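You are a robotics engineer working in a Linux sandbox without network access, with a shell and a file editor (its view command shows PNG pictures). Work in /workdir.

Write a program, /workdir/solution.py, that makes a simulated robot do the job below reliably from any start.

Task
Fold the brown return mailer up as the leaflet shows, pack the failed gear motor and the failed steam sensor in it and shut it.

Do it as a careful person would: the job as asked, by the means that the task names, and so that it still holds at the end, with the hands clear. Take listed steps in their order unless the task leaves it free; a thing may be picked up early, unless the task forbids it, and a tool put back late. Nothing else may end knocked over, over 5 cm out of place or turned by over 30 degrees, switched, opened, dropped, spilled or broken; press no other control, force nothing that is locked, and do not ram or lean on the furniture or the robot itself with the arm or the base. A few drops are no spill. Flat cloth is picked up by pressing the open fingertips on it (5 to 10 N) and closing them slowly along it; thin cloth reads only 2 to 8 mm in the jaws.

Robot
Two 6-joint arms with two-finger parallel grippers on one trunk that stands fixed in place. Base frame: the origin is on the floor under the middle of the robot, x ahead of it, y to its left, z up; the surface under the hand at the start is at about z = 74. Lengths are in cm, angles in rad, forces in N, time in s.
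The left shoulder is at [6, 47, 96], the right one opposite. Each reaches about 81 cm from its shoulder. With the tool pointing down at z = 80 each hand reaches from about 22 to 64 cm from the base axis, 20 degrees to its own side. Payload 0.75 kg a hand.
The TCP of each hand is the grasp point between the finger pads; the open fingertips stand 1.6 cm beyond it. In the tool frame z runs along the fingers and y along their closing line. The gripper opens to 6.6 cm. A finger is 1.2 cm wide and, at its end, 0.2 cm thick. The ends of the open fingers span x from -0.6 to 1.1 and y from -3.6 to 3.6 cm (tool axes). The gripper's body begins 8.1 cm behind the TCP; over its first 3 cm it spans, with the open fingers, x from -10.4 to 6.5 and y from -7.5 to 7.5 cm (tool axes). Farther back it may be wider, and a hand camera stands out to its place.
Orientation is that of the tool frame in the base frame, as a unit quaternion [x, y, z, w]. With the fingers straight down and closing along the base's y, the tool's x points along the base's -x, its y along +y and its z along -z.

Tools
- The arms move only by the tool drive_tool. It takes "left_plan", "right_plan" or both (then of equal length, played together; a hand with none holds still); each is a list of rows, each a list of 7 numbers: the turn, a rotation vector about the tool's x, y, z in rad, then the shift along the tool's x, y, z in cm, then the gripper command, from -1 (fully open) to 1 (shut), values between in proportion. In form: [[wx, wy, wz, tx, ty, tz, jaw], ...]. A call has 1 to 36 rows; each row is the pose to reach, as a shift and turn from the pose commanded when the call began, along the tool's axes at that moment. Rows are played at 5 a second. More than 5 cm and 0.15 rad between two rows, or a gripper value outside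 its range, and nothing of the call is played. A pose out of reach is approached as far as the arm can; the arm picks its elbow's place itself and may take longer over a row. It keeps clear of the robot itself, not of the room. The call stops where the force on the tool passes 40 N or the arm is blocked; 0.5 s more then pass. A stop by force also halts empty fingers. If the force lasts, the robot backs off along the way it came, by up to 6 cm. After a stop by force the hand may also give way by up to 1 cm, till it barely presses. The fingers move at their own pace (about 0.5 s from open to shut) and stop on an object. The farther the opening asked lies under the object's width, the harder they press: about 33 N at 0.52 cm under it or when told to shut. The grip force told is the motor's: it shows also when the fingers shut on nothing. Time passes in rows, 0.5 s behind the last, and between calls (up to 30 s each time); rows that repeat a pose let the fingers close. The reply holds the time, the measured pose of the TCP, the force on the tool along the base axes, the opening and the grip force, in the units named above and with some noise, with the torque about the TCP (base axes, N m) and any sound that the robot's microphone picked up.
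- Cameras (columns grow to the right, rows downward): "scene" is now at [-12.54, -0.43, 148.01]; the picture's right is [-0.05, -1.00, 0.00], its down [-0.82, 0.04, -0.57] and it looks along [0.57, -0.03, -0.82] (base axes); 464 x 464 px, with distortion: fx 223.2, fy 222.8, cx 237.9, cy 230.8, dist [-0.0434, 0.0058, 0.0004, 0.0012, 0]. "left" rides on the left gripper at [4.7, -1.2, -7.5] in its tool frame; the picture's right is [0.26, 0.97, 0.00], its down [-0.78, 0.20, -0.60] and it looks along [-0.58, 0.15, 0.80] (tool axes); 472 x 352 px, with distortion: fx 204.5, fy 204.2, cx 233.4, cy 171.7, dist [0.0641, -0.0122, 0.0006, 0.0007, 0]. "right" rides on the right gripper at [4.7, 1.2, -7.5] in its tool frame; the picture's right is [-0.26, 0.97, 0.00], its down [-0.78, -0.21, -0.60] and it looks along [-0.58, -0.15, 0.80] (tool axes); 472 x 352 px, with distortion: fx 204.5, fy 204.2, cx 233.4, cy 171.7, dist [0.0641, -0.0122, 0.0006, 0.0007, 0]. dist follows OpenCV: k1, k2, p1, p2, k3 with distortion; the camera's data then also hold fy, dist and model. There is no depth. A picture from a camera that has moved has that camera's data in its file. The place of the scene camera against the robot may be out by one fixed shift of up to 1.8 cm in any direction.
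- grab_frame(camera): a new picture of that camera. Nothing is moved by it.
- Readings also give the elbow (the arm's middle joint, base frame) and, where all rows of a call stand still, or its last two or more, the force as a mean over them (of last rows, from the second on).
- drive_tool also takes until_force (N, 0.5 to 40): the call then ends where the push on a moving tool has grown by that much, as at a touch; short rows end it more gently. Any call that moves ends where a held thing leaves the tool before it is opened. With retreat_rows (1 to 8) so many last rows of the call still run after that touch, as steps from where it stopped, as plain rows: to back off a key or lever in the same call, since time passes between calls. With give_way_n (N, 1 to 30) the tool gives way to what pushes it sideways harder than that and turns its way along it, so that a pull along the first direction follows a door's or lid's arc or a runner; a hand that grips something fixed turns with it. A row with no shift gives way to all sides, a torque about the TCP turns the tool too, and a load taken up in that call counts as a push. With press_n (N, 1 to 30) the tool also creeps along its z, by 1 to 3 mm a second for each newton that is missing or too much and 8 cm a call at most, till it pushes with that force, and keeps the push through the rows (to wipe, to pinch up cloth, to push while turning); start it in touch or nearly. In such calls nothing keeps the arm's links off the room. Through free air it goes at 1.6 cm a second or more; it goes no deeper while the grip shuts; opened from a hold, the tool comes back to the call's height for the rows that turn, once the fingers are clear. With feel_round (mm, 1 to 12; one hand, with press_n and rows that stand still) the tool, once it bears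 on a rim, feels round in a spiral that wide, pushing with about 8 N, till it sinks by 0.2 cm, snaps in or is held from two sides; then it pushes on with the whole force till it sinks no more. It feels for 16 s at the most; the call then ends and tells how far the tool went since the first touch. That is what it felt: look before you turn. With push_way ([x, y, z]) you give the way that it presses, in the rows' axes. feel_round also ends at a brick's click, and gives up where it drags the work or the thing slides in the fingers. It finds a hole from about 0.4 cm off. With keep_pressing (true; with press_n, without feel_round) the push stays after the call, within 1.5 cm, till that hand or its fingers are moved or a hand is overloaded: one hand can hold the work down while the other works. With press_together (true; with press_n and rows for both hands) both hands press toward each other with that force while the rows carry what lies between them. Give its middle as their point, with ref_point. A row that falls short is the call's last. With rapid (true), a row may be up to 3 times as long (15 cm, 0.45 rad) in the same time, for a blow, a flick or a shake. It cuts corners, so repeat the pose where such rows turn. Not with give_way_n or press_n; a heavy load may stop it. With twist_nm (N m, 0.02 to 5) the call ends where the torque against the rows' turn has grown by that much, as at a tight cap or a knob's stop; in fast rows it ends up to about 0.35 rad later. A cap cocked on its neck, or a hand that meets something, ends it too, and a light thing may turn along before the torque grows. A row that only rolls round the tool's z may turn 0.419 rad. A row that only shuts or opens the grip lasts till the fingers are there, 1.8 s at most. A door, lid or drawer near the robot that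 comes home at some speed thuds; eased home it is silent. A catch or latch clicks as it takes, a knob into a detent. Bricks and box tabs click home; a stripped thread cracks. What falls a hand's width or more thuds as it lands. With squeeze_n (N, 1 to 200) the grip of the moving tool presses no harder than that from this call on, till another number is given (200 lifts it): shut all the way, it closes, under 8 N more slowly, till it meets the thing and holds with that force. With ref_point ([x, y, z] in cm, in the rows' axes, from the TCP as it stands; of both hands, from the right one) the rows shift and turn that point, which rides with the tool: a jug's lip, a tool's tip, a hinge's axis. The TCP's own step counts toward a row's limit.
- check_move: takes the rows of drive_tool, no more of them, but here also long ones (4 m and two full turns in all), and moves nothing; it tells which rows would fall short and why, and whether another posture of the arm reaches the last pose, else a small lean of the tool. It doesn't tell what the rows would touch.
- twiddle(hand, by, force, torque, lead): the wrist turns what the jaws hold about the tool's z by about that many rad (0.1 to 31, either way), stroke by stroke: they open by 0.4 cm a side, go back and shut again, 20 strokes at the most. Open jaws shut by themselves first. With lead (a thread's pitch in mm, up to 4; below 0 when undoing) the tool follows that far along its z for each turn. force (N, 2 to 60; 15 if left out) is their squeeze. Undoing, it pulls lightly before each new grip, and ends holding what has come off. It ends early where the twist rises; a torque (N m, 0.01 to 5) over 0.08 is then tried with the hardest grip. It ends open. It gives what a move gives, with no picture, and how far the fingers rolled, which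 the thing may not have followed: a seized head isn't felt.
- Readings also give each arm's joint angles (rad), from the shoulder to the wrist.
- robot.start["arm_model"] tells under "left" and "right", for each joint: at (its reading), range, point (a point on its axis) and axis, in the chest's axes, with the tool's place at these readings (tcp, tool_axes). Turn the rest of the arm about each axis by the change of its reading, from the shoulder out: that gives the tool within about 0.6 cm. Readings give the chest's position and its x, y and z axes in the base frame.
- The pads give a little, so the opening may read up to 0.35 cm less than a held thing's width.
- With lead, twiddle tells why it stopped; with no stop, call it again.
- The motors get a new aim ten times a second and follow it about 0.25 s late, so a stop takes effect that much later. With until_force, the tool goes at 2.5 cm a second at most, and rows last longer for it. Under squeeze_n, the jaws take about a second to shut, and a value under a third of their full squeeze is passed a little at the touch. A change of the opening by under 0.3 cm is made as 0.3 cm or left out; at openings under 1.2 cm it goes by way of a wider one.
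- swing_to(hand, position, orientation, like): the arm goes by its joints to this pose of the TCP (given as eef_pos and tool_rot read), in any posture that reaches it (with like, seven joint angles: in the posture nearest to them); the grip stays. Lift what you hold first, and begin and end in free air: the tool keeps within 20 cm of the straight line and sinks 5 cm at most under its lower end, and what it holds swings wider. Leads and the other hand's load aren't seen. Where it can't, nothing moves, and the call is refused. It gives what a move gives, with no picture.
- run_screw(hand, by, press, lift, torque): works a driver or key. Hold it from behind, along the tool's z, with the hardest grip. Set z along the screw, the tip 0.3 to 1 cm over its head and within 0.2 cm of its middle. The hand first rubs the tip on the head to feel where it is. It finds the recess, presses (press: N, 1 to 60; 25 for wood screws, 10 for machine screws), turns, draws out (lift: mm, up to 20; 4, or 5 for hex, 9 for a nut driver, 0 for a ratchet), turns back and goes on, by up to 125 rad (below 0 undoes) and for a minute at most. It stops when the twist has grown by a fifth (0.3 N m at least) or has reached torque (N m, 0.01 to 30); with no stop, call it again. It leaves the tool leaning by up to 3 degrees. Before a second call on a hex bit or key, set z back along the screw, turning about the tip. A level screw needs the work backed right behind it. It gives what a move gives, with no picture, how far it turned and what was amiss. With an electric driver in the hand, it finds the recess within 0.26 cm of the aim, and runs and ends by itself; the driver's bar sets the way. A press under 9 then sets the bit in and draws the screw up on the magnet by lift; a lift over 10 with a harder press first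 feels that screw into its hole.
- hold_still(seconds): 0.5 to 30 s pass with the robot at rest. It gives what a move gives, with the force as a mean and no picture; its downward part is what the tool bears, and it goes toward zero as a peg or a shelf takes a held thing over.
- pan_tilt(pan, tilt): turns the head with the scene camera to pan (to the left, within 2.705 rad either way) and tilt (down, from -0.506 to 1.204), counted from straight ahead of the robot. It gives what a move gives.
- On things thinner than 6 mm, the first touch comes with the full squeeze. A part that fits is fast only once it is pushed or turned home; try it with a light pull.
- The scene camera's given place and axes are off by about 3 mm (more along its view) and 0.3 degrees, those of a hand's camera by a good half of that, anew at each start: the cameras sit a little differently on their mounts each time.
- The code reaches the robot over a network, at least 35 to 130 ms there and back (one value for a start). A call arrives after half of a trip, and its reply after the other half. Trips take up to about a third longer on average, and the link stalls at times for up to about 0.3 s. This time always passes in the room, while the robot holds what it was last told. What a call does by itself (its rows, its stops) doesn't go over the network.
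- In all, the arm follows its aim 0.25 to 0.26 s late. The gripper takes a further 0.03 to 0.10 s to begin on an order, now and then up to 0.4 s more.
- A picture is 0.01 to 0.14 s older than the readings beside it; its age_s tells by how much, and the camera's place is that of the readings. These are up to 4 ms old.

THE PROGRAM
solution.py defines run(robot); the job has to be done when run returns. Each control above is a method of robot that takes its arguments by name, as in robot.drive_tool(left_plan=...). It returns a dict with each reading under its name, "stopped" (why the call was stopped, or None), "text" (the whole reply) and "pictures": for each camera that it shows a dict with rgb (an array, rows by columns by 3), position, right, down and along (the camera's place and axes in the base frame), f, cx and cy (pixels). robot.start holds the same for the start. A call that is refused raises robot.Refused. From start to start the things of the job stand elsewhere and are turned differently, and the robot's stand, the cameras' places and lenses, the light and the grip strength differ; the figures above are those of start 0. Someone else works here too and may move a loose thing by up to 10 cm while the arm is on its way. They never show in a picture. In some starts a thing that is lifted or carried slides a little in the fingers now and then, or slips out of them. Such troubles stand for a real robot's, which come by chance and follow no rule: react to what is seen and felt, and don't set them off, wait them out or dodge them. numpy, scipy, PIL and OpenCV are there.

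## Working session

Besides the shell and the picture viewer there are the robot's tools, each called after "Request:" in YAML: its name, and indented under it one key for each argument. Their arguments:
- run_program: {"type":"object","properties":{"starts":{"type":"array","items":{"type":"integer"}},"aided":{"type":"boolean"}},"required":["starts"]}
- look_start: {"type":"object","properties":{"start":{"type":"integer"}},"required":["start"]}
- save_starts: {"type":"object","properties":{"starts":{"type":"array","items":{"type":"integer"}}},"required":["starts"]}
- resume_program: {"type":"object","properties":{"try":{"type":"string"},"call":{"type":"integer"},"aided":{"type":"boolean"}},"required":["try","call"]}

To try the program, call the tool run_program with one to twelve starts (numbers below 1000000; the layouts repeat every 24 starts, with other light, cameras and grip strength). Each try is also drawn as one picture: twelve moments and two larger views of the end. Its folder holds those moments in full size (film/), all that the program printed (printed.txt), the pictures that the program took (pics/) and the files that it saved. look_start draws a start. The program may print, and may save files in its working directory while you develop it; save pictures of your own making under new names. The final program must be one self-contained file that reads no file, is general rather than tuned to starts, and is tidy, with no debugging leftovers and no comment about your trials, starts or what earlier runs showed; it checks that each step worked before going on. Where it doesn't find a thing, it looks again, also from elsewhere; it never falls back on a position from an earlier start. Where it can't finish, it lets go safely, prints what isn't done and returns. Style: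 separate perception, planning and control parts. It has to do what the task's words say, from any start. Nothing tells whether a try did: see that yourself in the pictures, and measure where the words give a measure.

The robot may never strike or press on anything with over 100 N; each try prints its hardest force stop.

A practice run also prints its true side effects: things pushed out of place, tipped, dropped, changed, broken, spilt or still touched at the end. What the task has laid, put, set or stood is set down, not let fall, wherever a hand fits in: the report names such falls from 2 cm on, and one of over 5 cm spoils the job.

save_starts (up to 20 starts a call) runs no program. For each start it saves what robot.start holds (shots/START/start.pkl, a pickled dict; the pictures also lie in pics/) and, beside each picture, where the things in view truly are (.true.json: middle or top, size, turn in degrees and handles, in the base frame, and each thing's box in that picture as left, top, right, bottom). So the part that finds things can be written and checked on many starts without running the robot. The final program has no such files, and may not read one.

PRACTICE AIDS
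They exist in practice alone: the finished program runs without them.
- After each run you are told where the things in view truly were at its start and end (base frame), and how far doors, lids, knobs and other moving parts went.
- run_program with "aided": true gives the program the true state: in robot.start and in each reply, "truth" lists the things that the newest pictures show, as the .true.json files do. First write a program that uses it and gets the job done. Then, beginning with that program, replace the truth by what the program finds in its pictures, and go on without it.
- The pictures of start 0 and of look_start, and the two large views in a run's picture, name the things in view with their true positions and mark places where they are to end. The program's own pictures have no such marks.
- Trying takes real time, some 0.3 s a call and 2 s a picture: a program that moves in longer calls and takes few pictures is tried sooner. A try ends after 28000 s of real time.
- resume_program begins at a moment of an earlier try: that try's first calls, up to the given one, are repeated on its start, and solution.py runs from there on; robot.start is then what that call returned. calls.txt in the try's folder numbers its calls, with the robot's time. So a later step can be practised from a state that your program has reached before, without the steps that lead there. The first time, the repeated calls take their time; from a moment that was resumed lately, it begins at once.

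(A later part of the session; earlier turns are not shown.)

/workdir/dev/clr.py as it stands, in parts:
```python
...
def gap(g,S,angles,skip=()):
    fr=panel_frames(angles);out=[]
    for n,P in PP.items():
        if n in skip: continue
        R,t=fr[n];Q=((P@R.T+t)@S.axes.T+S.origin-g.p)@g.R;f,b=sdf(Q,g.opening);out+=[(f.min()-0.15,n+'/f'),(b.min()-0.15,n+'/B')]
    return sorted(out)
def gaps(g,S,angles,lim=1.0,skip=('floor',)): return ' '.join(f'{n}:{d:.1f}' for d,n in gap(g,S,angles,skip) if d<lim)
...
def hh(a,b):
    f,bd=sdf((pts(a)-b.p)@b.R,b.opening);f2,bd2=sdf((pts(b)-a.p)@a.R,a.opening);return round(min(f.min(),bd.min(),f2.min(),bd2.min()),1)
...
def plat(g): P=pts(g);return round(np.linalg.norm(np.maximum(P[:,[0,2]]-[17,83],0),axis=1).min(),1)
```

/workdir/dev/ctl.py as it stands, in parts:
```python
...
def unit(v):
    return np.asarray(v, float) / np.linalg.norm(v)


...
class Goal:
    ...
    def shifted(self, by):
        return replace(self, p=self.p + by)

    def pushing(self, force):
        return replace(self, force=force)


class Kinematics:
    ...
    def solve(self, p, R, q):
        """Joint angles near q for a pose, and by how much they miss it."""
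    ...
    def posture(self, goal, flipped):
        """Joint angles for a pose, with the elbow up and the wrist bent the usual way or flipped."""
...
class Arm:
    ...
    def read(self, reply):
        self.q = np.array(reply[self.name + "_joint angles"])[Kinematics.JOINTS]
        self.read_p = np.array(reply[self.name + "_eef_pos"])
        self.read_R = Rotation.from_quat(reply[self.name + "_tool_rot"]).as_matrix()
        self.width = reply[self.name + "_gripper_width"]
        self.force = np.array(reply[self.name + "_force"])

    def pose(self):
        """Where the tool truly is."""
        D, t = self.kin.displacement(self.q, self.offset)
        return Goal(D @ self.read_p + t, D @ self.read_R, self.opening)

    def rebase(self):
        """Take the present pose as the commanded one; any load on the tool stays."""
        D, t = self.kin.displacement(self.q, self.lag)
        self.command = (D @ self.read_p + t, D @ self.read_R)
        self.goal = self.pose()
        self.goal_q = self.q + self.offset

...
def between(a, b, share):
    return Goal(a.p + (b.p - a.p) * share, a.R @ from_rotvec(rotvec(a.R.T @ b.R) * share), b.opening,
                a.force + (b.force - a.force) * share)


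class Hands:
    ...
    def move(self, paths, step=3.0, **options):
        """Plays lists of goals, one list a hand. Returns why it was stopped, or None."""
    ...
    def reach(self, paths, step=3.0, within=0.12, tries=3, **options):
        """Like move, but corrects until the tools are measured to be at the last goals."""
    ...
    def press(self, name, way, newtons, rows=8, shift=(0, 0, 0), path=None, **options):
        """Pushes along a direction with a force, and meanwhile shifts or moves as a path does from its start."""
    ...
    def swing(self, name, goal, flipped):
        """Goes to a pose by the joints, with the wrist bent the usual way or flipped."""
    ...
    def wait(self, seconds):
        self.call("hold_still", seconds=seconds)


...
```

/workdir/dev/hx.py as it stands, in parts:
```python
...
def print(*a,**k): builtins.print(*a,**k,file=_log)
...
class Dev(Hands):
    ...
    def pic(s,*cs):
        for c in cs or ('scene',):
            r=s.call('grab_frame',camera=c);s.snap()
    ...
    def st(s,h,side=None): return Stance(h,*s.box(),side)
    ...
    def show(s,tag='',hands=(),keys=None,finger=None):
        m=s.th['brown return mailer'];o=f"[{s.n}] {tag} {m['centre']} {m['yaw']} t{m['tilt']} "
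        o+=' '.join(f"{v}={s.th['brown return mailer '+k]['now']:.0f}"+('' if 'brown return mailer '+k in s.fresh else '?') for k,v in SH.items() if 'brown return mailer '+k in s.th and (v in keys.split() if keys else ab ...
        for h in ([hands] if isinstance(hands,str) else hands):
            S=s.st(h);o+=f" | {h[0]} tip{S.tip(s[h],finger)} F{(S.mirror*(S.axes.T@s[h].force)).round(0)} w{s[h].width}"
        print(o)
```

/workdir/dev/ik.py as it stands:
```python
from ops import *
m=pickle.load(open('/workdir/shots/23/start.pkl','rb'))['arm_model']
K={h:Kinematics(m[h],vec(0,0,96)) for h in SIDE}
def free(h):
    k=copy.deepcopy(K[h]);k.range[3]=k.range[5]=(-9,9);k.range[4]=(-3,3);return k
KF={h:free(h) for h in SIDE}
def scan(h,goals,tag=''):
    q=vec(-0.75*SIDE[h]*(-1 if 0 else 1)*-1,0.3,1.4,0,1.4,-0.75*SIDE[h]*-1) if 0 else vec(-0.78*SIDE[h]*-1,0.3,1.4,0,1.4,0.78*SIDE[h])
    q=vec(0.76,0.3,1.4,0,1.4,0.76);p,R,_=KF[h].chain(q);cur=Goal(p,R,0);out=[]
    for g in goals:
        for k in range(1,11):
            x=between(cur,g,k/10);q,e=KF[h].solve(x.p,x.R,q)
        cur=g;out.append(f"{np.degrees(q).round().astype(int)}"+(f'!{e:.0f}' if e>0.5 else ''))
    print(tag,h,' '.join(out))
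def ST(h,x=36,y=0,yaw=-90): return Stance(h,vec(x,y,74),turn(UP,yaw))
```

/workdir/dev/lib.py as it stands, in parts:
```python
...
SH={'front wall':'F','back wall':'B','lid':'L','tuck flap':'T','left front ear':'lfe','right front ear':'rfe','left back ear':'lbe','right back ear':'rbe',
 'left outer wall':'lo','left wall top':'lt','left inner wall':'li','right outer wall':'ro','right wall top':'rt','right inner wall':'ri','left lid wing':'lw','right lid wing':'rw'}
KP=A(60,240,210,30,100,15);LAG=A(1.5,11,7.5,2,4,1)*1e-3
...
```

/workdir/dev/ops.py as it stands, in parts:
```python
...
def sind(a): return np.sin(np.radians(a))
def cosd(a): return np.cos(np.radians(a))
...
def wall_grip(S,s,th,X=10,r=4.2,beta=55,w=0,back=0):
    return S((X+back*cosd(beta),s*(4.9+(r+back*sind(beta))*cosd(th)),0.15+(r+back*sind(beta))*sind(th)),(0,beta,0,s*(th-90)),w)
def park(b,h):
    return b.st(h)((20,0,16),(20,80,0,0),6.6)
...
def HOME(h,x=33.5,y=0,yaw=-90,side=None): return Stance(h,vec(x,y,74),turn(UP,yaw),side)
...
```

```bash
/workdir/dev/lg
```

```text
/workdir/runs/045_start23
snap (82.0, (32.03, 18.12, 90.59), (39.99, -13.25, 85.83)) (82.0, (32.03, 18.12, 90.59), (39.99, -13.25, 85.83)) 47
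[49] swung [33.3, 0.4, 74.2] -92.0 t0 F=78 lfe=-1 rfe=-1 rbe=11 | r tip[16.35  1.65 10.74] F[-4.  5. -4.] w6.59
[53] hold [33.3, 0.4, 74.1] -92.0 t0 F=78 lfe=-1 rfe=-1 rbe=11 | l tip[-0.05 -0.17  0.52] F[14. -8. 21.] w0.0
[56] ready [33.4, 0.3, 74.1] -92.0 t0 F=78 lfe=-1 rfe=-1 rbe=11 | r tip[13.11  8.43  1.34] F[ 3. -5.  3.] w6.59
[57] down [33.4, 0.3, 74.1] -92.0 t0 F=78 lfe=-1 rfe=-1 rbe=11 | r tip[13.    8.42  0.42] F[ 3. -4.  3.] w6.59
[58] under [33.4, 0.3, 74.1] -92.0 t0 F=78 lfe=-1 rfe=-1 rbe=19 | r tip[10.42  9.22  0.31] F[ 4. -5.  3.] w6.59
[59] under [33.4, 0.3, 74.1] -92.0 t0 F=78 lfe=-1 rfe=-1 rbe=33 | r tip[8.36 9.37 0.24] F[ 5. -5.  2.] w6.59
[60] sweep 10 [33.4, 0.3, 74.1] -91.0 t0 F=78 B=5 lfe=-1 rfe=-1 rbe=31 | r tip[8.33 9.42 0.58] F[-1.  8. -9.] w6.59
[61] sweep 20 [33.4, 0.3, 74.1] -91.0 t0 F=78 B=10 lfe=-1 rfe=-1 rbe=36 | r tip[8.23 9.37 1.08] F[ 2.  4. -6.] w6.1
[62] sweep 35 [33.5, 0.3, 74.1] -91.0 t0 F=78 B=23 lfe=-1 rfe=-1 rbe=32 | r tip[8.08 9.13 2.02] F[ 4.  4. -1.] w5.11
[63] sweep 50 [33.5, 0.4, 74.1] -91.0 t0 F=78 B=38 lfe=-1 rfe=-1 rbe=24 | r tip[8.09 8.56 3.02] F[ 8. -1.  1.] w4.11
[64] sweep 65 [33.5, 0.3, 74.1] -91.0 t0 F=78 B=56 lfe=-1 rfe=-1 rbe=18 | r tip[7.56 7.35 3.47] F[ 5.  4. -6.] w3.07
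[65] pinch [33.5, 0.3, 74.1] -91.0 t0 F=78 B=65 lfe=-1 rfe=-1 rbe=5 | r tip[7.07 6.66 4.12] F[ 4. -4.  4.] w0.22
[68] alone [33.0, 0.6, 74.1] -91.0 t0 F=78 B=64 lfe=-1? rfe=-1 rbe=4 | r tip[7.02 6.72 4.11] F[ 4. -4.  5.] w0.22
[69] fold 90 [33.0, 0.6, 74.2] -91.0 t0 F=78 B=89 lfe=-1? rfe=-1 rbe=3 | r tip[7.08 4.95 4.51] F[-3.  4.  6.] w0.22
[70] fold 115 [33.0, 0.6, 74.1] -91.0 t0 F=78 B=115 lfe=-1? rfe=-1 rbe=2 | r tip[7.08 3.15 4.1 ] F[ 3. -2. 10.] w0.22
[71] fold 130 [33.1, 0.7, 74.1] -91.0 t0 F=78 B=132 lfe=-1? rfe=-1 | r tip[7.09 2.07 3.4 ] F[ 5. -4. 14.] w0.22
[72] fold 138 [33.1, 0.7, 74.1] -91.0 t0 F=78 B=136 lfe=-1? rfe=-1 rbe=-1 | r tip[7.11 1.9  3.18] F[ 3. -1. 16.] w0.22
[74] held [33.1, 0.7, 74.1] -91.0 t0 F=78 B=137 lfe=-1? rfe=-1 rbe=-2 | r tip[7.12 1.86 3.15] F[ 1.  0. 13.] w0.22
[75] back [33.5, 0.9, 74.3] -92.0 t1 F=78 B=85 lfe=-1? rfe=-1 ro=1 | r tip[7.24 5.23 4.46] F[ 3. -5.  3.] w0.22
[77] free [33.1, 0.8, 74.1] -96.0 t0 F=78? B=76 lfe=-1 rfe=-1 rbe=6 | r tip[12.16  5.67  8.64] F[-4.  5. -5.] w3.0
```

```bash
cd /workdir; cat > dev/srch.py <<'E'
from ik import *
from clr import *
def ear_pt(sg,th,e,a,s,d):
    up=vec(0,sg*cosd(th),sind(th));n=vec(0,-sg*sind(th),cosd(th));X=vec(1,0,0)
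    return vec(8,sg*4.9,0.15)+a*(cosd(e)*X+sind(e)*n)+s*up-d*(cosd(e)*n-sind(e)*X)
def ikm(h,goals,flipped=False,q=None):
    """smallest margin (deg) to joint limits / singularity along the goals"""
    try: q=K[h].posture(goals[0],flipped) if q is None else q
    except Trouble: return -99,None
    m=99;Q=[];cur=goals[0]
    for g in goals:
        for k in (1,2,3):
            x=between(cur,g,k/3);q,e=K[h].solve(x.p,x.R,q)
            if e>0.3: return -50,None
            m=min(m,np.degrees(np.minimum(q-K[h].range[:,0],K[h].range[:,1]-q).min()),abs(np.degrees(q[4]))-5)
        cur=g;Q.append(np.degrees(q).round())
    return m,Q
E
cat > tmp/t.py <<'E'
import sys; sys.path.insert(0,'/workdir/dev')
from srch import *
import itertools
h=R_;S=HOME(h);T=HOME(L)
H=wall_grip(T,-1,88,2,3.6,60)
print(plat(H),ikm(L,[H]),gaps(H,T,{'front':88,'back':77}))
for sg,nm in((-1,'right front ear'),(1,'right back ear')):
    th=88 if sg<0 else 77;res=[]
    for aim,pitch,roll in itertools.product((-20,0,20,40),(40,55,70,85),(-90,-45,0,45,90)):
        gs=[];c=9;why=''
        for e in(0,45,90,138):
            g=S(ear_pt(sg,th,e,3.2,2.8,0.7),(aim,pitch,roll,0));gs.append(g)
            ang={'front':88,'back':77,nm:e,'right front ear':e if sg<0 else 82}
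            for d,n in [x for x in gap(g,S,ang,skip=(nm,'floor','right outer','left outer','left inner','left top'))[:1]]+[(hh(g,H)-0.5,'hh'),(plat(g)-2,'plat')]:
                if d<c:c,why=d,f'{n}@{e}'
        if c>0.3:
            m,Q=ikm(h,gs);res.append((round(c,1),aim,pitch,roll,why,round(m),Q and (Q[0][3:],Q[-1][3:])))
    print(nm);[print('  ',r) for r in sorted(res,reverse=True) if r[5]>5]
E
time python tmp/t.py
```

```text
3.7 (np.float64(15.630533716909156), [array([ 57.,  31., 107.,  44.,  21., -71.])]) front/f:-0.1
right front ear
   (np.float64(0.9), 0, 85, 90, 'front/f@138', 34, (array([   4.,   40., -126.]), array([   4.,   49., -125.])))
   (np.float64(0.9), 0, 55, 0, 'front/f@138', 18, (array([  87.,   23., -124.]), array([  70.,   24., -104.])))
   (np.float64(0.9), 0, 40, 0, 'front/f@138', 16, (array([ 116.,   40., -159.]), array([ 109.,   35., -146.])))
   (np.float64(0.8), 0, 70, 90, 'front/f@138', 19, (array([  30.,   24., -154.]), array([  23.,   31., -146.])))
   (np.float64(0.8), -20, 55, 45, 'right wing/B@138', 8, (array([  64.,   36., -167.]), array([  56.,   39., -154.])))
   (np.float64(0.7), -20, 55, 90, 'right wing/B@90', 14, (array([ 64.,  36., 148.]), array([ 56.,  39., 161.])))
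   (np.float64(0.6), -20, 85, 90, 'front/f@138', 25, (array([   6.,   42., -148.]), array([   5.,   51., -147.])))
   (np.float64(0.6), -20, 70, 45, 'front/f@138', 29, (array([  32.,   34., -131.]), array([  27.,   40., -124.])))
   (np.float64(0.5), -20, 70, -45, 'right wing/B@138', 29, (array([ 32.,  34., -41.]), array([ 27.,  40., -34.])))
   (np.float64(0.4), 0, 40, 45, 'front/f@138', 6, (array([116.,  40., 156.]), array([109.,  35., 169.])))
   (np.float64(0.4), 0, 40, -45, 'front/f@138', 31, (array([ 116.,   40., -114.]), array([ 109.,   36., -101.])))
   (np.float64(0.4), 0, 40, -90, 'front/f@138', 31, (array([116.,  40., -69.]), array([109.,  36., -56.])))
   (np.float64(0.3), 20, 85, 90, 'front/f@138', 34, (array([   2.,   39., -103.]), array([   1.,   48., -103.])))
   (np.float64(0.3), -20, 40, 90, 'right wing/B@138', 32, (array([ 84.,  48., 124.]), array([ 79.,  47., 135.])))
   (np.float64(0.3), -20, 40, -45, 'lid/B@138', 32, (array([  84.,   48., -101.]), array([ 79.,  47., -90.])))
right back ear
   (np.float64(0.8), 0, 40, -90, 'right wing/f@138', 32, (array([ 89.,  42., -47.]), array([ 95.,  37., -45.])))
   (np.float64(0.7), 20, 40, 0, 'right front ear/f@138', 18, (array([ 124.,   31., -152.]), array([ 135.,   26., -154.])))
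   (np.float64(0.7), 20, 40, -45, 'right front ear/f@138', 21, (array([ 124.,   31., -107.]), array([ 135.,   26., -109.])))
   (np.float64(0.6), 20, 55, -90, 'right wing/B@0', 9, (array([ 74.,  18., -10.]), array([66., 14.,  6.])))
   (np.float64(0.6), 20, 40, 90, 'right front ear/f@138', 21, (array([124.,  31., 118.]), array([135.,  26., 116.])))
   (np.float64(0.5), 20, 55, -45, 'flap/B@138', 9, (array([ 74.,  18., -54.]), array([ 66.,  14., -39.])))
   (np.float64(0.3), 0, 55, -90, 'right wing/B@0', 24, (array([ 60.,  33., -15.]), array([59., 29., -6.])))
real	0m3.802s
user	0m3.803s
sys	0m0.064s
```

```bash
cd /workdir; cat >> dev/ops.py <<'E'
def span(S,upper,lower,Y,roll,bank=0):
    """tips at two (X,z) points of the cross-section"""
    d=vec(*lower)-vec(*upper);pitch=np.degrees(np.arctan2(d[0],-d[1]));m=(vec(*lower)+vec(*upper))/2
    return S((m[0],Y,m[1]),(0,pitch,roll,bank),np.linalg.norm(d))
E
cat > tmp/t.py <<'E'
import sys; sys.path.insert(0,'/workdir/dev')
from srch import *
h=R_;S=HOME(h);T=HOME(L)
H=wall_grip(T,-1,88,3,3.6,70)
print(plat(H),ikm(L,[H]),gaps(H,T,{'front':88,'back':77}))
for roll,Y,bank in((-90,-1,0),(-90,-2,0),(-90,-1,12),(90,0,0),(90,-1,0)):
    print(roll,Y,bank);gs=[]
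    for (o,t,i),g in [((0,0,0),S((19.3,Y,0.5),(0,40,roll,0))),((45,10,10),S((14.8,Y,8),(0,40,roll,0))),((85,15,15),S((7.6,Y,10.3),(0,40,roll,0))),((90,32,28),span(S,(4.3,8.2),(8.5,3.1),Y,roll,bank)),((90,47,43),span(S,(3.7,6.2),(8.5,3),Y,roll,bank)),((90,70,65),span(S,(4.7,3.2),(8.5,3),Y,roll,bank)),((90,90,90),span(S,(7.5,2.3),(8.5,2.3),Y,roll,bank))]:
        ang={'front':88,'back':77,'right outer':o,'right top':t,'right inner':i,**{f'{a} {b} ear':88 for a in('left','right') for b in('front','back')}}
        gs.append(g);print('  ',o,t,i,gaps(g,S,ang,1.5),'hh',hh(g,H),'low',low(g),'plat',plat(g))
    print('  ',ikm(h,gs))
E
time python tmp/t.py
```

```text
4.2 (np.float64(24.725487541512976), [array([ 59.,  31., 102.,  17.,  30., -45.])]) front/f:-0.1
-90 -1 0
   0 0 0 right inner/f:0.1 hh 15.2 low 0.5 plat 9.0
   45 10 10 right inner/f:0.1 hh 12.0 low 8.0 plat 9.5
   85 15 15 right inner/f:0.3 hh 7.2 low 10.3 plat 10.4
   90 32 28 right inner/f:-0.2 right outer/f:-0.0 right front ear/f:0.1 right back ear/f:1.0 hh 4.8 low 5.6 plat 9.0
   90 47 43 right inner/f:-0.1 right outer/f:0.1 right front ear/f:0.1 right back ear/f:1.0 right wing/B:1.2 hh 2.2 low 8.0 plat 9.1
   90 70 65 flap/B:-1.4 lid/B:-0.7 right wing/B:-0.0 right inner/f:0.0 right outer/f:0.0 right front ear/f:0.2 right top/f:0.4 right back ear/f:1.0 hh 1.5 low 11.6 plat 9.4
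   90 90 90 lid/B:-1.5 flap/B:-0.9 right wing/B:-0.8 right outer/f:0.0 right inner/f:0.0 right front ear/f:0.2 right top/f:0.3 right back ear/f:0.8 hh 2.0 low 10.9 plat 9.2
   (np.float64(21.126743912609513), [array([ 23.,  34., 132., 101.,  46., -72.]), array([ 31.,  20., 130.,  92.,  41., -50.]), array([ 41.,  21., 120.,  90.,  35., -36.]), array([ 42.,  30., 119., 101.,  36., -49.]), array([ 48.,  29., 110.,  58.,  26.,  -3.]), array([56., 38., 88.,  2., 52., 55.]), array([56., 38., 89.,  0., 53., 56.])])
-90 -2 0
   0 0 0 right inner/f:0.1 hh 15.2 low 0.5 plat 8.0
   45 10 10 right inner/f:0.1 hh 12.0 low 8.0 plat 8.5
   85 15 15 right inner/f:0.3 hh 7.2 low 10.3 plat 9.6
   90 32 28 right inner/f:-0.2 right outer/f:-0.0 right front ear/f:0.3 hh 4.8 low 5.6 plat 8.0
   90 47 43 right inner/f:-0.1 right outer/f:0.1 right front ear/f:0.2 right wing/B:1.2 front/f:1.4 hh 2.2 low 8.0 plat 8.2
   90 70 65 flap/B:-0.6 lid/B:-0.6 right wing/B:-0.0 right inner/f:0.0 right outer/f:0.0 right front ear/f:0.2 right top/f:0.4 front/f:0.9 hh 1.4 low 11.6 plat 8.4
   90 90 90 right wing/B:-0.8 lid/B:-0.7 flap/B:-0.6 right outer/f:0.0 right inner/f:0.0 right front ear/f:0.2 right top/f:0.3 front/f:0.6 hh 2.0 low 10.9 plat 8.2
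   (np.float64(20.09603471653692), [array([ 24.,  34., 134., 103.,  46., -75.]), array([ 32.,  20., 132.,  94.,  41., -52.]), array([ 42.,  20., 122.,  92.,  35., -38.]), array([ 43.,  29., 120., 103.,  35., -51.]), array([ 49.,  28., 112.,  60.,  25.,  -4.]), array([57., 37., 90.,  2., 51., 56.]), array([57., 37., 91.,  0., 52., 57.])])
-90 -1 12
   0 0 0 right inner/f:0.1 hh 15.2 low 0.5 plat 9.0
   45 10 10 right inner/f:0.1 hh 12.0 low 8.0 plat 9.5
   85 15 15 right inner/f:0.3 hh 7.2 low 10.3 plat 10.4
   90 32 28 right inner/f:-0.3 right outer/f:-0.0 right front ear/f:0.1 right back ear/f:0.6 hh 4.8 low 5.0 plat 8.0
   90 47 43 right inner/f:-0.2 right outer/f:-0.0 right front ear/f:0.1 right back ear/f:0.8 right top/f:1.5 hh 2.3 low 7.4 plat 7.8
   90 70 65 right inner/f:-0.1 right outer/f:0.0 right front ear/f:0.2 right top/f:0.3 front/f:0.9 right back ear/f:1.0 flap/B:1.3 hh 1.4 low 10.0 plat 7.4
   90 90 90 right inner/f:0.0 right outer/f:0.0 right front ear/f:0.2 right top/f:0.2 front/f:0.5 right back ear/f:0.9 flap/B:1.1 lid/B:1.2 hh 2.0 low 9.4 plat 7.4
   (np.float64(7.424662876159616), [array([ 23.,  34., 132., 101.,  46., -72.]), array([ 31.,  20., 130.,  92.,  41., -50.]), array([ 41.,  21., 120.,  90.,  35., -36.]), array([ 45.,  28., 123., 121.,  32., -74.]), array([ 52.,  27., 116.,  75.,  12., -23.]), array([ 61.,  35.,  95., -13.,  43.,  70.]), array([ 61.,  35.,  96., -15.,  44.,  71.])])
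90 0 0
   0 0 0 right inner/f:0.1 hh 15.2 low 0.5 plat 5.7
   45 10 10 right inner/f:0.1 hh 12.0 low 8.0 plat 7.4
   85 15 15 right inner/f:0.3 hh 7.2 low 10.3 plat 9.0
   90 32 28 right inner/f:-0.2 right outer/f:-0.0 right front ear/f:0.1 right back ear/f:0.2 right wing/B:1.0 hh 4.8 low 5.6 plat 6.1
   90 47 43 right inner/f:-0.1 right outer/f:0.1 right back ear/f:0.2 right front ear/f:0.2 right wing/B:0.7 hh 2.5 low 8.0 plat 6.9
   90 70 65 right inner/f:0.0 right outer/f:0.0 right back ear/f:0.2 right front ear/f:0.2 right top/f:0.4 right wing/B:0.9 lid/B:0.9 hh 1.6 low 11.6 plat 7.8
   90 90 90 right outer/f:0.0 right inner/f:0.0 right front ear/f:0.2 right back ear/f:0.2 right top/f:0.3 lid/B:0.7 right wing/B:0.7 hh 2.0 low 10.9 plat 7.4
   (-50, None)
90 -1 0
   0 0 0 right inner/f:0.1 hh 15.2 low 0.5 plat 4.7
   45 10 10 right inner/f:0.1 hh 12.0 low 8.0 plat 6.6
   85 15 15 right inner/f:0.3 hh 7.2 low 10.3 plat 8.4
   90 32 28 right inner/f:-0.2 right outer/f:-0.0 right front ear/f:0.1 right back ear/f:0.7 hh 4.8 low 5.6 plat 5.2
   90 47 43 right inner/f:-0.1 right outer/f:0.1 right front ear/f:0.1 right back ear/f:0.7 hh 2.2 low 8.0 plat 6.1
   90 70 65 right inner/f:0.0 right outer/f:0.0 right front ear/f:0.2 right top/f:0.4 right back ear/f:0.6 hh 1.5 low 11.6 plat 7.1
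   90 90 90 right outer/f:0.0 right inner/f:0.0 right front ear/f:0.2 right top/f:0.3 right back ear/f:0.4 hh 2.0 low 10.9 plat 6.6
   (-50, None)
real	0m0.678s
user	0m0.803s
sys	0m0.056s
```

```bash
cd /workdir; cat >> dev/ops.py <<'E'
def ear_pt(sg,th,e,a,s,d):
    up=vec(0,sg*cosd(th),sind(th));n=vec(0,-sg*sind(th),cosd(th));X=vec(1,0,0)
    return vec(8,sg*4.9,0.15)+a*(cosd(e)*X+sind(e)*n)+s*up-d*(cosd(e)*n-sind(e)*X)
def grip_front(b,h,X=2.5,be=72,r=3.6):
    S=b.st(h);th=b.ang('F') if not hx.DRY else 78
    G=lambda th,w=0,back=0:wall_grip(S,-1,th,X,r,be,w,back)
    b.reach({h:[G(85,3.5,10),G(82,3.5,3.5)]},tries=1,within=0.3);b.reach({h:G(th,3.5)},tries=1,within=0.2);b.move({h:[G(th),G(th)]});b.show('grip',h)
    S=HOME(h);b.move({h:b[h].goal.shifted(UP*0.6)});b.reach({h:G(88).shifted(UP*0.6)},tries=1,within=0.2);b.move({h:G(88)});b.show('home',h)
    b.mem['grip']=G(88)
def bear(b,h,N=10):
    b.press(h,DN,N,rows=6,keep_pressing=True);b.show('bear',h)
def release_front(b,h):
    b[h].rebase();b.reach({h:b[h].pose().shifted(UP*0.1)},tries=0);p=replace(b[h].pose(),opening=3.5);S=b.st(h)
    b.move({h:[p,p,p.shifted(S.way(1.5,0,5)),park(b,h)]});b.show('released',h)
def ears(b,h):
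    S=b.st(h);att=(0,40,-90,0)
    for sg,th in((1,77),(-1,88)):
        G=lambda e,d=0.7,a=3.2:S(ear_pt(sg,th,e,a,2.8,d),att)
        b.move({h:[S((16,sg*7,8),att)]});b.reach({h:[G(0,1.6,6.5),G(0,1.6)]},tries=1,within=0.3);b.show('ear',h)
        for a0,a1 in((0,90),(90,125),(125,138)):
            b.move({h:[G(e).pushing((1+e/70)*unit(G(e+1).p-G(e).p)) for e in np.linspace(a0,a1,(a1-a0)//10+1)[1:]]},step=0.7);b.show(f'ear {a1}',h)
        b.move({h:[G(120),G(100),G(80,1,3.5),G(80,4,3.5).shifted(UP*2)]},step=1.5);b.show('off',h)
    b.move({h:S((16,0,8),att)});b.pic('scene');b.show('ears',h)
E
cat > solution.py <<'E'
import sys; sys.path.insert(0,'/workdir/dev')
from ops import *
def run(robot):
    b=Dev(robot,23)
    S=b.st(R_);b.move({R_:wall_grip(S,1,100,6.8,4.6,38,3,14)});b.swing(R_,S((16,-3,14),(0,75,0,0)),False);b.pic('scene')
    grip_front(b,R_);bear(b,R_);ears(b,L);b.move({L:S((-16,-3,14),(0,75,0,0)).__class__(**vars(b.st(L)((16,-3,14),(0,75,0,0))))});release_front(b,R_);b.pic('scene')
    grip_front(b,L);bear(b,L);ears(b,R_)
E
tail -2 runs/045_start23/calls.txt; ls -t tmp/snaps | head -1;python dev/dry.py 23 $(ls -t tmp/snaps | head -1 | sed 's/23_//;s/.pkl//') | grep -v '^\['
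```

```text
76 129.8 s drive_tool
77 129.9 s grab_frame
23_129.80.pkl
snap (129.8, (np.float64(33.0), np.float64(21.43), np.float64(90.43)), (np.float64(38.62), np.float64(-13.62), np.float64(83.84))) (129.8, (33.0, 21.43, 90.43), (38.62, -13.62, 83.84)) 77
   swing right [ 29.   9. 137. -78. -34.  33.] [ 50.   6. 117.  14.  46. -40.] box [ 28. -20.  88.] [ 41. -16.  90.]
   CHECK call 82 right ['platform'] [27.34 -2.06 78.72] [ 1.16  0.57  1.76 -0.2   0.48 -0.11]
   CHECK call 83 right ['platform'] [27.34 -2.06 78.72] [ 1.16  0.57  1.76 -0.2   0.48 -0.11]
   CHECK call 120 right ['platform'] [ 25.58 -14.97  80.59] [ 0.76  0.36  2.51  2.29  0.69 -1.27]
time 196.99999999999997
```

```bash
cd /workdir; python - <<'E'
s=open('dev/ops.py').read()
s=s.replace("""    b.reach({h:[G(85,3.5,10),G(82,3.5,3.5)]},tries=1,within=0.3);b.reach({h:G(th,3.5)},tries=1,within=0.2);b.move({h:[G(th),G(th)]});b.show('grip',h)
    S=HOME(h);""","""    sh=S.way(0,-r*(cosd(th)-cosd(88)),0)
    b.reach({h:[G(88,3.5,10).shifted(sh),G(88,3.5,3.5).shifted(sh)]},tries=1,within=0.3);b.reach({h:G(88,3.5).shifted(sh)},tries=1,within=0.2);b.move({h:[G(88).shifted(sh)]*2});b.show('grip',h)
    S=HOME(h,35);""")
open('dev/ops.py','w').write(s)
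E
cat > solution.py <<'E'
import sys; sys.path.insert(0,'/workdir/dev')
from ops import *
def run(robot):
    b=Dev(robot,23)
    S=b.st(R_);b.move({R_:wall_grip(S,1,100,6.8,4.6,38,3,14)});b.swing(R_,S((16,-3,14),(0,75,0,0)),False);b.pic('scene')
    grip_front(b,R_);bear(b,R_);ears(b,L);b.move({L:b.st(L)((18,-3,14),(0,75,0,0))});release_front(b,R_);b.pic('scene')
    grip_front(b,L);bear(b,L);ears(b,R_)
E
python dev/dry.py 23 129.8 | grep -v '^\['
```

```text
snap (129.8, (np.float64(33.0), np.float64(21.43), np.float64(90.43)), (np.float64(38.62), np.float64(-13.62), np.float64(83.84))) (129.8, (33.0, 21.43, 90.43), (38.62, -13.62, 83.84)) 77
   swing right [ 29.   9. 137. -78. -34.  33.] [ 50.   6. 117.  14.  46. -40.] box [ 28. -20.  88.] [ 41. -16.  90.]
   CHECK call 120 right ['platform'] [ 25.58 -14.97  80.59] [ 0.76  0.36  2.51  2.29  0.69 -1.27]
time 196.99999999999994
```

Request:
resume_program:
  try: "045_start23"
  call: 77
  aided: true

```text
start 23: the program ran to its end; ended at 206 s after 53 calls; force stops 0; side effects: wr box front is still touched; picture: runs/046_start23/film.png
truly, at the start (base frame, cm): brown return mailer middle [35.1, -1.9, 74.1], turned -82.0 degrees; failed gear motor middle [39.5, 29.3, 74.9], turned -104.0 degrees; brown return mailer inside top [35.5, -1.9, 74.3], turned -82.0 degrees; failed steam sensor middle [30.6, -28.9, 74.9], turned -89.0 degrees; brown return mailer right inner wall middle [37.6, -19.4, 74.1], turned to -0.0 degrees (shut 90.0, open 0.0); brown return mailer right wall top middle [37.2, -16.2, 74.1], turned to -0.0 degrees (shut 90.0, open 0.0); brown return mailer right outer wall middle [36.7, -13.0, 74.1], turned to -0.0 degrees (shut 90.0, open 0.0); brown return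 mailer right front ear middle [29.0, -13.0, 74.1], turned to -0.0 degrees (shut 90.0, open 0.0); brown return mailer right back ear middle [44.1, -10.8, 74.1], turned to 0.0 degrees (shut 90.0, open 0.0); brown return mailer left inner wall middle [32.6, 15.5, 74.1], turned to -0.0 degrees (shut 90.0, open 0.0); brown return mailer left wall top middle [33.0, 12.4, 74.1], turned to -0.0 degrees (shut 90.0, open 0.0); brown return mailer left outer wall middle [33.5, 9.2, 74.1], turned to -0.0 degrees (shut 90.0, open 0.0); brown return mailer left front ear middle [26.1, 7.0, 74.1], turned to -0.0 degrees (shut 90.0, open 0.0); brown return mailer left back ear middle [41.2, 9.2, 74.1], turned to 0.0 degrees (shut 90.0, open 0.0); brown return mailer right lid wing middle [51.7, -8.9, 74.1], turned to 0.0 degrees (shut 90.0, open 0.0); brown return mailer front wall middle [27.4, -3.0, 74.1], turned to 0.0 degrees (shut 90.0, open 0.0)
truly, at the end (base frame, cm): brown return mailer middle [35.1, 0.1, 74.1], turned -90.0 degrees; failed gear motor middle [39.5, 29.3, 74.9], turned -104.0 degrees; brown return mailer inside top [35.5, 0.1, 74.3], turned -90.0 degrees; failed steam sensor middle [30.6, -28.9, 74.9], turned -89.0 degrees; brown return mailer front wall middle [30.1, 0.1, 77.0], turned to 88.0 degrees (shut 90.0, open 0.0); brown return mailer left front ear middle [32.2, 8.5, 77.0], turned to 79.5 degrees (shut 90.0, open 0.0); brown return mailer right inner wall middle [35.1, -17.5, 74.3], turned to -0.0 degrees (shut 90.0, open 0.0); brown return mailer right wall top middle [35.1, -14.4, 74.2], turned to 0.1 degrees (shut 90.0, open 0.0); brown return mailer right outer wall middle [35.1, -11.2, 74.2], turned to 0.6 degrees (shut 90.0, open 0.0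); brown return mailer right back ear middle [39.4, -8.8, 77.5], turned to 64.6 degrees (shut 90.0, open 0.0); brown return mailer right front ear middle [32.2, -8.2, 77.0], turned to 81.0 degrees (shut 90.0, open 0.0); brown return mailer left outer wall middle [35.1, 11.3, 74.2], turned to 0.4 degrees (shut 90.0, open 0.0); brown return mailer left back ear middle [39.5, 9.0, 77.5], turned to 64.3 degrees (shut 90.0, open 0.0); brown return mailer back wall middle [41.3, 0.1, 76.8], turned to 64.7 degrees (shut 90.0, open 0.0); brown return mailer right lid wing middle [44.5, -9.2, 83.7], turned to 0.3 degrees (shut 90.0, open 0.0); brown return mailer left wall top middle [35.1, 14.6, 74.2], turned to -0.0 degrees (shut 90.0, open 0.0)
truly, parts that move: brown return mailer right inner wall turns from 90 (shut) to 0 (open) degrees: -0 at the start, -0 to -0 on the way, -0 at the end; brown return mailer right wall top turns from 90 (shut) to 0 (open) degrees: -0 at the start, -0 to 0.1 on the way, 0.1 at the end; brown return mailer right outer wall turns from 90 (shut) to 0 (open) degrees: -0 at the start, -0 to 1.4 on the way, 0.6 at the end; brown return mailer right front ear turns from 90 (shut) to 0 (open) degrees: -0 at the start, -1.2 to 160 on the way, 81 at the end; brown return mailer right back ear turns from 90 (shut) to 0 (open) degrees: 0 at the start, -2.5 to 129.4 on the way, 64.6 at the end; brown return mailer left inner wall turns from 90 (shut) to 0 (open) degrees: -0 at the start, -0 to -0 on the way, 0 at the end; brown return mailer left wall top turns from 90 (shut) to 0 (open) degrees: -0 at the start, -0 to -0 on the way, -0 at the end; brown return mailer left outer wall turns from 90 (shut) to 0 (open) degrees: -0 at the start, -0 to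 0.4 on the way, 0.4 at the end
```

```bash
/workdir/dev/lg
```

```text
/workdir/runs/046_start23
snap (129.9, (33.0, 21.42, 90.45), (38.62, -13.63, 83.85)) (129.8, (33.0, 21.43, 90.43), (38.62, -13.62, 83.84)) 77
[84] grip [32.7, 0.9, 74.2] -96.0 t0 F=87 B=74 lfe=-1 rfe=-1 lbe=-1? rbe=6 | r tip[ 2.34 -5.05  3.78] F[ 5. -1.  2.] w0.18
[87] home [35.1, -0.1, 74.4] -91.0 t2 F=86 B=73 lfe=-1 rfe=-1 lbe=-1? rbe=6 | r tip[ 2.37 -5.    4.19] F[-1.  0.  3.] w0.18
[88] bear [35.2, -0.1, 74.2] -91.0 t0 F=89 B=73 lfe=-1 rfe=-1 lbe=-1 rbe=6 | r tip[ 2.31 -5.01  3.78] F[ 3. -2. 14.] w0.18
[91] ear [35.2, -0.1, 74.1] -91.0 t0 F=88 B=73 lfe=-1 rfe=-1 lbe=-3 rbe=6 | l tip[11.67  7.61  2.52] F[ 7. -5.  4.] w0.0
[92] ear 90 [35.2, -0.1, 74.1] -91.0 t0 F=88 B=76 lfe=-1 rfe=-1 lbe=92 rbe=6 | l tip[7.98 1.79 3.5 ] F[ 3. -1. -3.] w0.0
[93] ear 125 [35.2, -0.1, 74.1] -91.0 t0 F=88 B=69 lfe=-1 rfe=-1 lbe=118 rbe=6 | l tip[6.16 2.18 3.63] F[ 5. -4.  3.] w0.0
[94] ear 138 [35.2, -0.1, 74.1] -91.0 t0 F=88 B=67 lfe=-1 rfe=-1 lbe=129 rbe=6 | l tip[5.65 2.81 3.57] F[ 5. -5.  4.] w0.0
[95] off [35.2, -0.1, 74.1] -91.0 t0 F=88 B=67 lfe=-1 rfe=-1 lbe=64 rbe=6 | l tip[12.09  2.43  5.15] F[-3.  4. -6.] w0.0
[97] ear [35.2, -0.1, 74.1] -91.0 t0 F=88 B=67 lfe=-1 rfe=-1 lbe=64 rbe=6 | l tip[11.31 -6.7   2.95] F[ 3. -3.  4.] w0.0
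[98] ear 90 [35.2, -0.1, 74.1] -91.0 t0 F=88 B=67 lfe=83 rfe=-1 lbe=64 rbe=6 | l tip[ 8.55 -1.92  3.13] F[ 5. -3.  4.] w0.0
[99] ear 125 [35.2, -0.1, 74.1] -91.0 t0 F=88 B=67 lfe=133 rfe=-1 lbe=64 rbe=6 | l tip[ 6.62 -2.28  3.09] F[ 4. -3.  3.] w0.0
[100] ear 138 [35.2, -0.1, 74.1] -91.0 t0 F=88 B=67 lfe=157 rfe=-1 lbe=64 rbe=6 | l tip[ 5.79 -2.87  3.09] F[ 3. -3.  3.] w0.0
[101] off [35.2, -0.1, 74.1] -91.0 t0 F=88 B=67 lfe=80 rfe=-1 lbe=64 rbe=6 | l tip[12.48 -2.39  4.82] F[-3.  4. -6.] w0.0
[103] ears [35.3, -0.1, 74.1] -91.0 t0 F=88 B=67 lfe=80 rfe=-1 lbe=64 rbe=6 | l tip[15.94 -0.19  7.75] F[-0. -0. -5.] w0.0
[106] released [35.3, 0.0, 74.1] -91.0 t0 F=88? B=67? lfe=80 rfe=-1 lbe=64 rbe=6 | r tip[19.91 -0.24 15.54] F[-4.  5. -2.] w6.59
[112] grip [35.5, 0.0, 74.2] -91.0 t1 F=87 B=66 lfe=80 rfe=-1 lbe=64 rbe=6? | l tip[ 2.31 -5.06  3.84] F[ 4. -3.  2.] w0.18
[115] home [35.1, 0.2, 74.3] -90.0 t2 F=86 B=66 lfe=80 rfe=-1 lbe=64 rbe=6? | l tip[ 2.27 -5.03  4.06] F[-0.  1.  3.] w0.18
[116] bear [35.0, 0.2, 74.1] -90.0 t0 F=89 B=66 lfe=80 rfe=-1 lbe=64 rbe=6? | l tip[ 2.27 -4.9   3.73] F[ 4. -2. 11.] w0.18
[118] ear [35.1, 0.2, 74.1] -90.0 t0 F=88 B=66 lfe=80 rfe=-1 lbe=64 rbe=10 | r tip[11.19  7.25  2.45] F[ 3. -5.  4.] w0.0
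[119] ear 90 [35.1, 0.1, 74.1] -90.0 t0 F=88 B=78 lfe=80 rfe=-1 lbe=64 rbe=88 | r tip[8.27 2.15 3.45] F[ 1. -1. -3.] w0.0
[120] ear 125 [35.1, 0.1, 74.1] -90.0 t0 F=88 B=67 lfe=80 rfe=-1 lbe=64 rbe=118 | r tip[6.48 2.72 3.75] F[ 5. -5.  4.] w0.0
[121] ear 138 [35.1, 0.1, 74.1] -90.0 t0 F=88 B=65 lfe=80 rfe=-1 lbe=64 rbe=129 | r tip[5.91 3.18 3.59] F[ 4. -5.  3.] w0.0
[122] off [35.1, 0.1, 74.1] -90.0 t0 F=88 B=65 lfe=80 rfe=-1 lbe=64 rbe=65 | r tip[12.48  3.    5.3 ] F[-3.  4. -5.] w0.0
[124] ear [35.1, 0.1, 74.1] -90.0 t0 F=88 B=65 lfe=80 rfe=-1 lbe=64 rbe=65 | r tip[11.04 -6.58  2.89] F[ 4. -3.  3.] w0.0
[125] ear 90 [35.1, 0.1, 74.1] -90.0 t0 F=88 B=65 lfe=80 rfe=86 lbe=64 rbe=65 | r tip[ 8.44 -1.91  2.98] F[ 5. -3.  4.] w0.0
[126] ear 125 [35.1, 0.1, 74.2] -90.0 t0 F=88 B=65 lfe=80 rfe=138 lbe=64 rbe=65 | r tip[ 6.37 -2.36  2.94] F[ 4. -3.  3.] w0.0
[127] ear 138 [35.1, 0.1, 74.1] -90.0 t0 F=88 B=65 lfe=80 rfe=160 lbe=64 rbe=65 | r tip[ 5.59 -2.99  2.82] F[ 5. -2.  4.] w0.0
[128] off [35.1, 0.1, 74.1] -90.0 t0 F=88 B=65 lfe=80 rfe=81 lbe=64 rbe=65 | r tip[12.34 -2.58  4.82] F[-4.  4. -5.] w0.0
[130] ears [35.1, 0.1, 74.1] -90.0 t0 F=88 B=65 lfe=80 rfe=81? lbe=64 rbe=65 | r tip[15.89 -0.13  7.89] F[ 1.  0. -5.] w0.0
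```

```bash
cd /workdir; grep -n "" runs/043_start23/calls.txt | sed -n 35,37p; cat > solution.py <<'E'
import sys; sys.path.insert(0,'/workdir/dev')
from ops import *
def run(robot):
    b=Dev(robot,23);h=R_
    grip_front(b,h);X,r,be=2.5,3.6,72
    def test(a,T,x,n=1):
        S=HOME(h,x);G=lambda th,w=0:wall_grip(S,-1,th,X,r,be,w)
        b.move({h:b[h].goal.shifted(UP*0.6)});b.reach({h:G(82).shifted(UP*0.6)},tries=1,within=0.2);b.move({h:G(82)})
        for i in range(n):
            b.move({h:[G(t).pushing(DN*(5 if a>90 else 2)) for t in np.linspace(82,a,int(abs(a-82))//5+2)]})
            if T:b.wait(T)
            b.show(f'at {a} {T}',h,keys='F lfe')
            m=a+(80-a)*0.6 if a>90 else a
            b.move({h:[G(t) for t in np.linspace(a,m,int(abs(a-m))//5+2)]})
        b.move({h:[G(m,5)]*3});b.show('   rest',keys='F');b.wait(10);b.show('   rest',keys='F')
        S=b.st(h);th=b.ang('F') if not hx.DRY else 80
        b.reach({h:G(th,5)},tries=1);b.move({h:[G(th)]*2})
    test(68,0,39);test(55,0,39);test(100,0,34);test(120,0,34);test(120,20,34);test(138,0,34);test(138,25,34);test(138,0,34,3)
E
python dev/dry.py 23 $(ls tmp/snaps | grep '^23_6[0-9]' | tail -1| sed 's/23_//;s/.pkl//') | grep -v '^\['
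```

```text
35:35 62.9 s drive_tool
36:36 63.0 s grab_frame
37:37 65.2 s drive_tool
snap (69.8, (np.float64(32.06), np.float64(18.18), np.float64(90.48)), (np.float64(39.99), np.float64(-11.18), np.float64(75.87))) (69.8, (32.06, 18.18, 90.48), (39.99, -11.18, 75.87)) 41
time 163.89999999999998
```

Request:
resume_program:
  try: "043_start23"
  call: 36
  aided: true

```text
start 23: the program ran to its end; ended at 312 s after 98 calls; force stops 0; side effects: wr box front is still touched; picture: runs/047_start23/film.png
truly, at the start (base frame, cm): brown return mailer middle [35.1, -1.9, 74.1], turned -82.0 degrees; failed gear motor middle [39.5, 29.3, 74.9], turned -104.0 degrees; brown return mailer inside top [35.5, -1.9, 74.3], turned -82.0 degrees; failed steam sensor middle [30.6, -28.9, 74.9], turned -89.0 degrees; brown return mailer right inner wall middle [37.6, -19.4, 74.1], turned to -0.0 degrees (shut 90.0, open 0.0); brown return mailer right wall top middle [37.2, -16.2, 74.1], turned to -0.0 degrees (shut 90.0, open 0.0); brown return mailer right outer wall middle [36.7, -13.0, 74.1], turned to -0.0 degrees (shut 90.0, open 0.0); brown return mailer right front ear middle [29.0, -13.0, 74.1], turned to -0.0 degrees (shut 90.0, open 0.0); brown return mailer right back ear middle [44.1, -10.8, 74.1], turned to 0.0 degrees (shut 90.0, open 0.0); brown return mailer left inner wall middle [32.6, 15.5, 74.1], turned to -0.0 degrees (shut 90.0, open 0.0); brown return mailer left wall top middle [33.0, 12.4, 74.1], turned to -0.0 degrees (shut 90.0, open 0.0); brown return mailer left outer wall middle [33.5, 9.2, 74.1], turned to -0.0 degrees (shut 90.0, open 0.0); brown return mailer left front ear middle [26.1, 7.0, 74.1], turned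 to -0.0 degrees (shut 90.0, open 0.0); brown return mailer left back ear middle [41.2, 9.2, 74.1], turned to 0.0 degrees (shut 90.0, open 0.0); brown return mailer right lid wing middle [51.7, -8.9, 74.1], turned to 0.0 degrees (shut 90.0, open 0.0); brown return mailer front wall middle [27.4, -3.0, 74.1], turned to 0.0 degrees (shut 90.0, open 0.0)
truly, at the end (base frame, cm): brown return mailer middle [34.3, 0.1, 74.2], turned -90.0 degrees; failed gear motor middle [39.5, 29.3, 74.9], turned -104.0 degrees; brown return mailer inside top [34.7, 0.1, 74.3], turned -90.0 degrees; failed steam sensor middle [30.6, -28.9, 74.9], turned -89.0 degrees; brown return mailer front wall middle [29.0, 0.1, 77.0], turned to 81.6 degrees (shut 90.0, open 0.0); brown return mailer right front ear middle [29.0, -10.0, 77.0], turned to -1.2 degrees (shut 90.0, open 0.0); brown return mailer right outer wall middle [34.3, -11.1, 74.3], turned to 0.0 degrees (shut 90.0, open 0.0); brown return mailer left front ear middle [28.9, 10.2, 76.9], turned to -1.2 degrees (shut 90.0, open 0.0); brown return mailer right wall top middle [34.3, -14.4, 74.3], turned to 0.0 degrees (shut 90.0, open 0.0); brown return mailer back wall middle [42.1, 0.1, 74.2], turned to -0.1 degrees (shut 90.0, open 0.0); brown return mailer right back ear middle [42.0, -10.0, 74.3], turned to 0.7 degrees (shut 90.0, open 0.0); brown return mailer left outer wall middle [34.3, 11.4, 74.2], turned to 0.3 degrees (shut 90.0, open 0.0); brown return mailer right inner wall middle [34.3, -17.5, 74.3], turned to 0.0 degrees (shut 90.0, open 0.0); brown return mailer left inner wall middle [34.3, 17.8, 74.2], turned to 0.0 degrees (shut 90.0, open 0.0); brown return mailer left wall top middle [34.3, 14.6, 74.2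], turned to 0.0 degrees (shut 90.0, open 0.0); brown return mailer left back ear middle [41.9, 10.2, 74.2], turned to 0.7 degrees (shut 90.0, open 0.0)
truly, parts that move: brown return mailer right inner wall turns from 90 (shut) to 0 (open) degrees: -0 at the start, -0 to -0 on the way, 0 at the end; brown return mailer right wall top turns from 90 (shut) to 0 (open) degrees: -0 at the start, -0 to 0.1 on the way, 0 at the end; brown return mailer right outer wall turns from 90 (shut) to 0 (open) degrees: -0 at the start, -0 to 0.9 on the way, 0 at the end; brown return mailer right front ear turns from 90 (shut) to 0 (open) degrees: -0 at the start, -8.7 to -0 on the way, -1.2 at the end; brown return mailer right back ear turns from 90 (shut) to 0 (open) degrees: 0 at the start, 0 to 0.8 on the way, 0.7 at the end; brown return mailer left inner wall turns from 90 (shut) to 0 (open) degrees: -0 at the start, -0 to -0 on the way, 0 at the end; brown return mailer left wall top turns from 90 (shut) to 0 (open) degrees: -0 at the start, -0 to -0 on the way, 0 at the end; brown return mailer left outer wall turns from 90 (shut) to 0 (open) degrees: -0 at the start, -0 to 0.8 on the way, 0.3 at the end
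```

```bash
/workdir/dev/lg
```

```text
/workdir/runs/047_start23
snap (63.0, (32.02, 18.18, 90.41), (31.88, -12.18, 86.42)) (62.9, (32.04, 18.18, 90.41), (31.85, -12.18, 86.41)) 36
[39] grip [32.9, 0.3, 74.2] -92.0 t0 F=87 lfe=-1 rfe=-1 | r tip[ 2.21 -5.13  3.76] F[ 4. -3.  2.] w0.18
[43] home [35.0, -0.3, 74.2] -91.0 t1 F=88 lfe=-1 rfe=-1 | r tip[ 2.25 -5.02  3.86] F[ 8. -4.  6.] w0.18
[48] at 68 0 [39.0, -0.5, 74.2] -90.0 t0 F=68 lfe=-1 | r tip[ 2.11 -6.29  3.52] F[-6.  2. -3.] w0.18
[50]    rest [38.9, -0.4, 74.2] -90.0 t0 F=68
[51]    rest [38.9, -0.4, 74.2] -90.0 t0 F=68
[59] at 55 0 [38.7, 0.0, 74.2] -90.0 t0 F=55 lfe=-1 | r tip[ 2.51 -6.92  3.05] F[ 1. -2.  5.] w0.18
[61]    rest [38.7, 0.0, 74.2] -90.0 t0 F=64
[62]    rest [38.7, 0.0, 74.2] -90.0 t0 F=64
[70] at 100 0 [34.1, 0.3, 74.2] -90.0 t0 F=100 lfe=-1 | r tip[ 2.52 -4.31  3.93] F[ 2. -2.  7.] w0.18
[72]    rest [34.0, 0.0, 74.2] -90.0 t0 F=80
[73]    rest [34.0, 0.0, 74.2] -90.0 t0 F=80
[81] at 120 0 [34.0, 0.1, 74.1] -90.0 t0 F=120 lfe=-1 | r tip[ 2.55 -3.13  3.23] F[ 5. -5.  8.] w0.18
[83]    rest [34.1, 0.1, 74.2] -90.0 t0 F=80
[84]    rest [34.1, 0.1, 74.2] -90.0 t0 F=80
[92] at 120 20 [34.1, 0.1, 74.1] -90.0 t0 F=120 lfe=-1 | r tip[ 2.5  -3.13  3.31] F[ 2. -1.  6.] w0.18
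[94]    rest [34.0, 0.3, 74.2] -90.0 t0 F=80
[95]    rest [34.0, 0.3, 74.2] -90.0 t0 F=80
[102] at 138 0 [34.1, 0.0, 74.1] -90.0 t0 F=137 lfe=-2 | r tip[ 2.57 -2.41  2.49] F[ 8. -8.  9.] w0.18
[104]    rest [34.0, 0.1, 74.2] -91.0 t0 F=80
[105]    rest [34.0, 0.1, 74.2] -91.0 t0 F=80
[113] at 138 25 [34.0, 0.0, 74.1] -90.0 t0 F=139 lfe=-6 | r tip[ 2.38 -2.25  2.54] F[ 3. -2. 12.] w0.18
[115]    rest [34.1, 0.0, 74.2] -90.0 t0 F=82
[116]    rest [34.1, 0.0, 74.2] -90.0 t0 F=82
[124] at 138 0 [33.9, 0.0, 74.1] -90.0 t0 F=138 lfe=-2 | r tip[ 2.47 -2.29  2.6 ] F[  9. -10.  10.] w0.18
[126] at 138 0 [33.9, 0.1, 74.1] -90.0 t0 F=138 lfe=-2 | r tip[ 2.51 -2.32  2.64] F[ 7. -8.  9.] w0.18
[128] at 138 0 [33.9, 0.2, 74.1] -90.0 t0 F=137 lfe=-3 | r tip[ 2.53 -2.24  2.66] F[ 6. -7.  8.] w0.18
[130]    rest [34.0, 0.2, 74.2] -90.0 t0 F=82
[131]    rest [34.0, 0.2, 74.2] -90.0 t0 F=82
```

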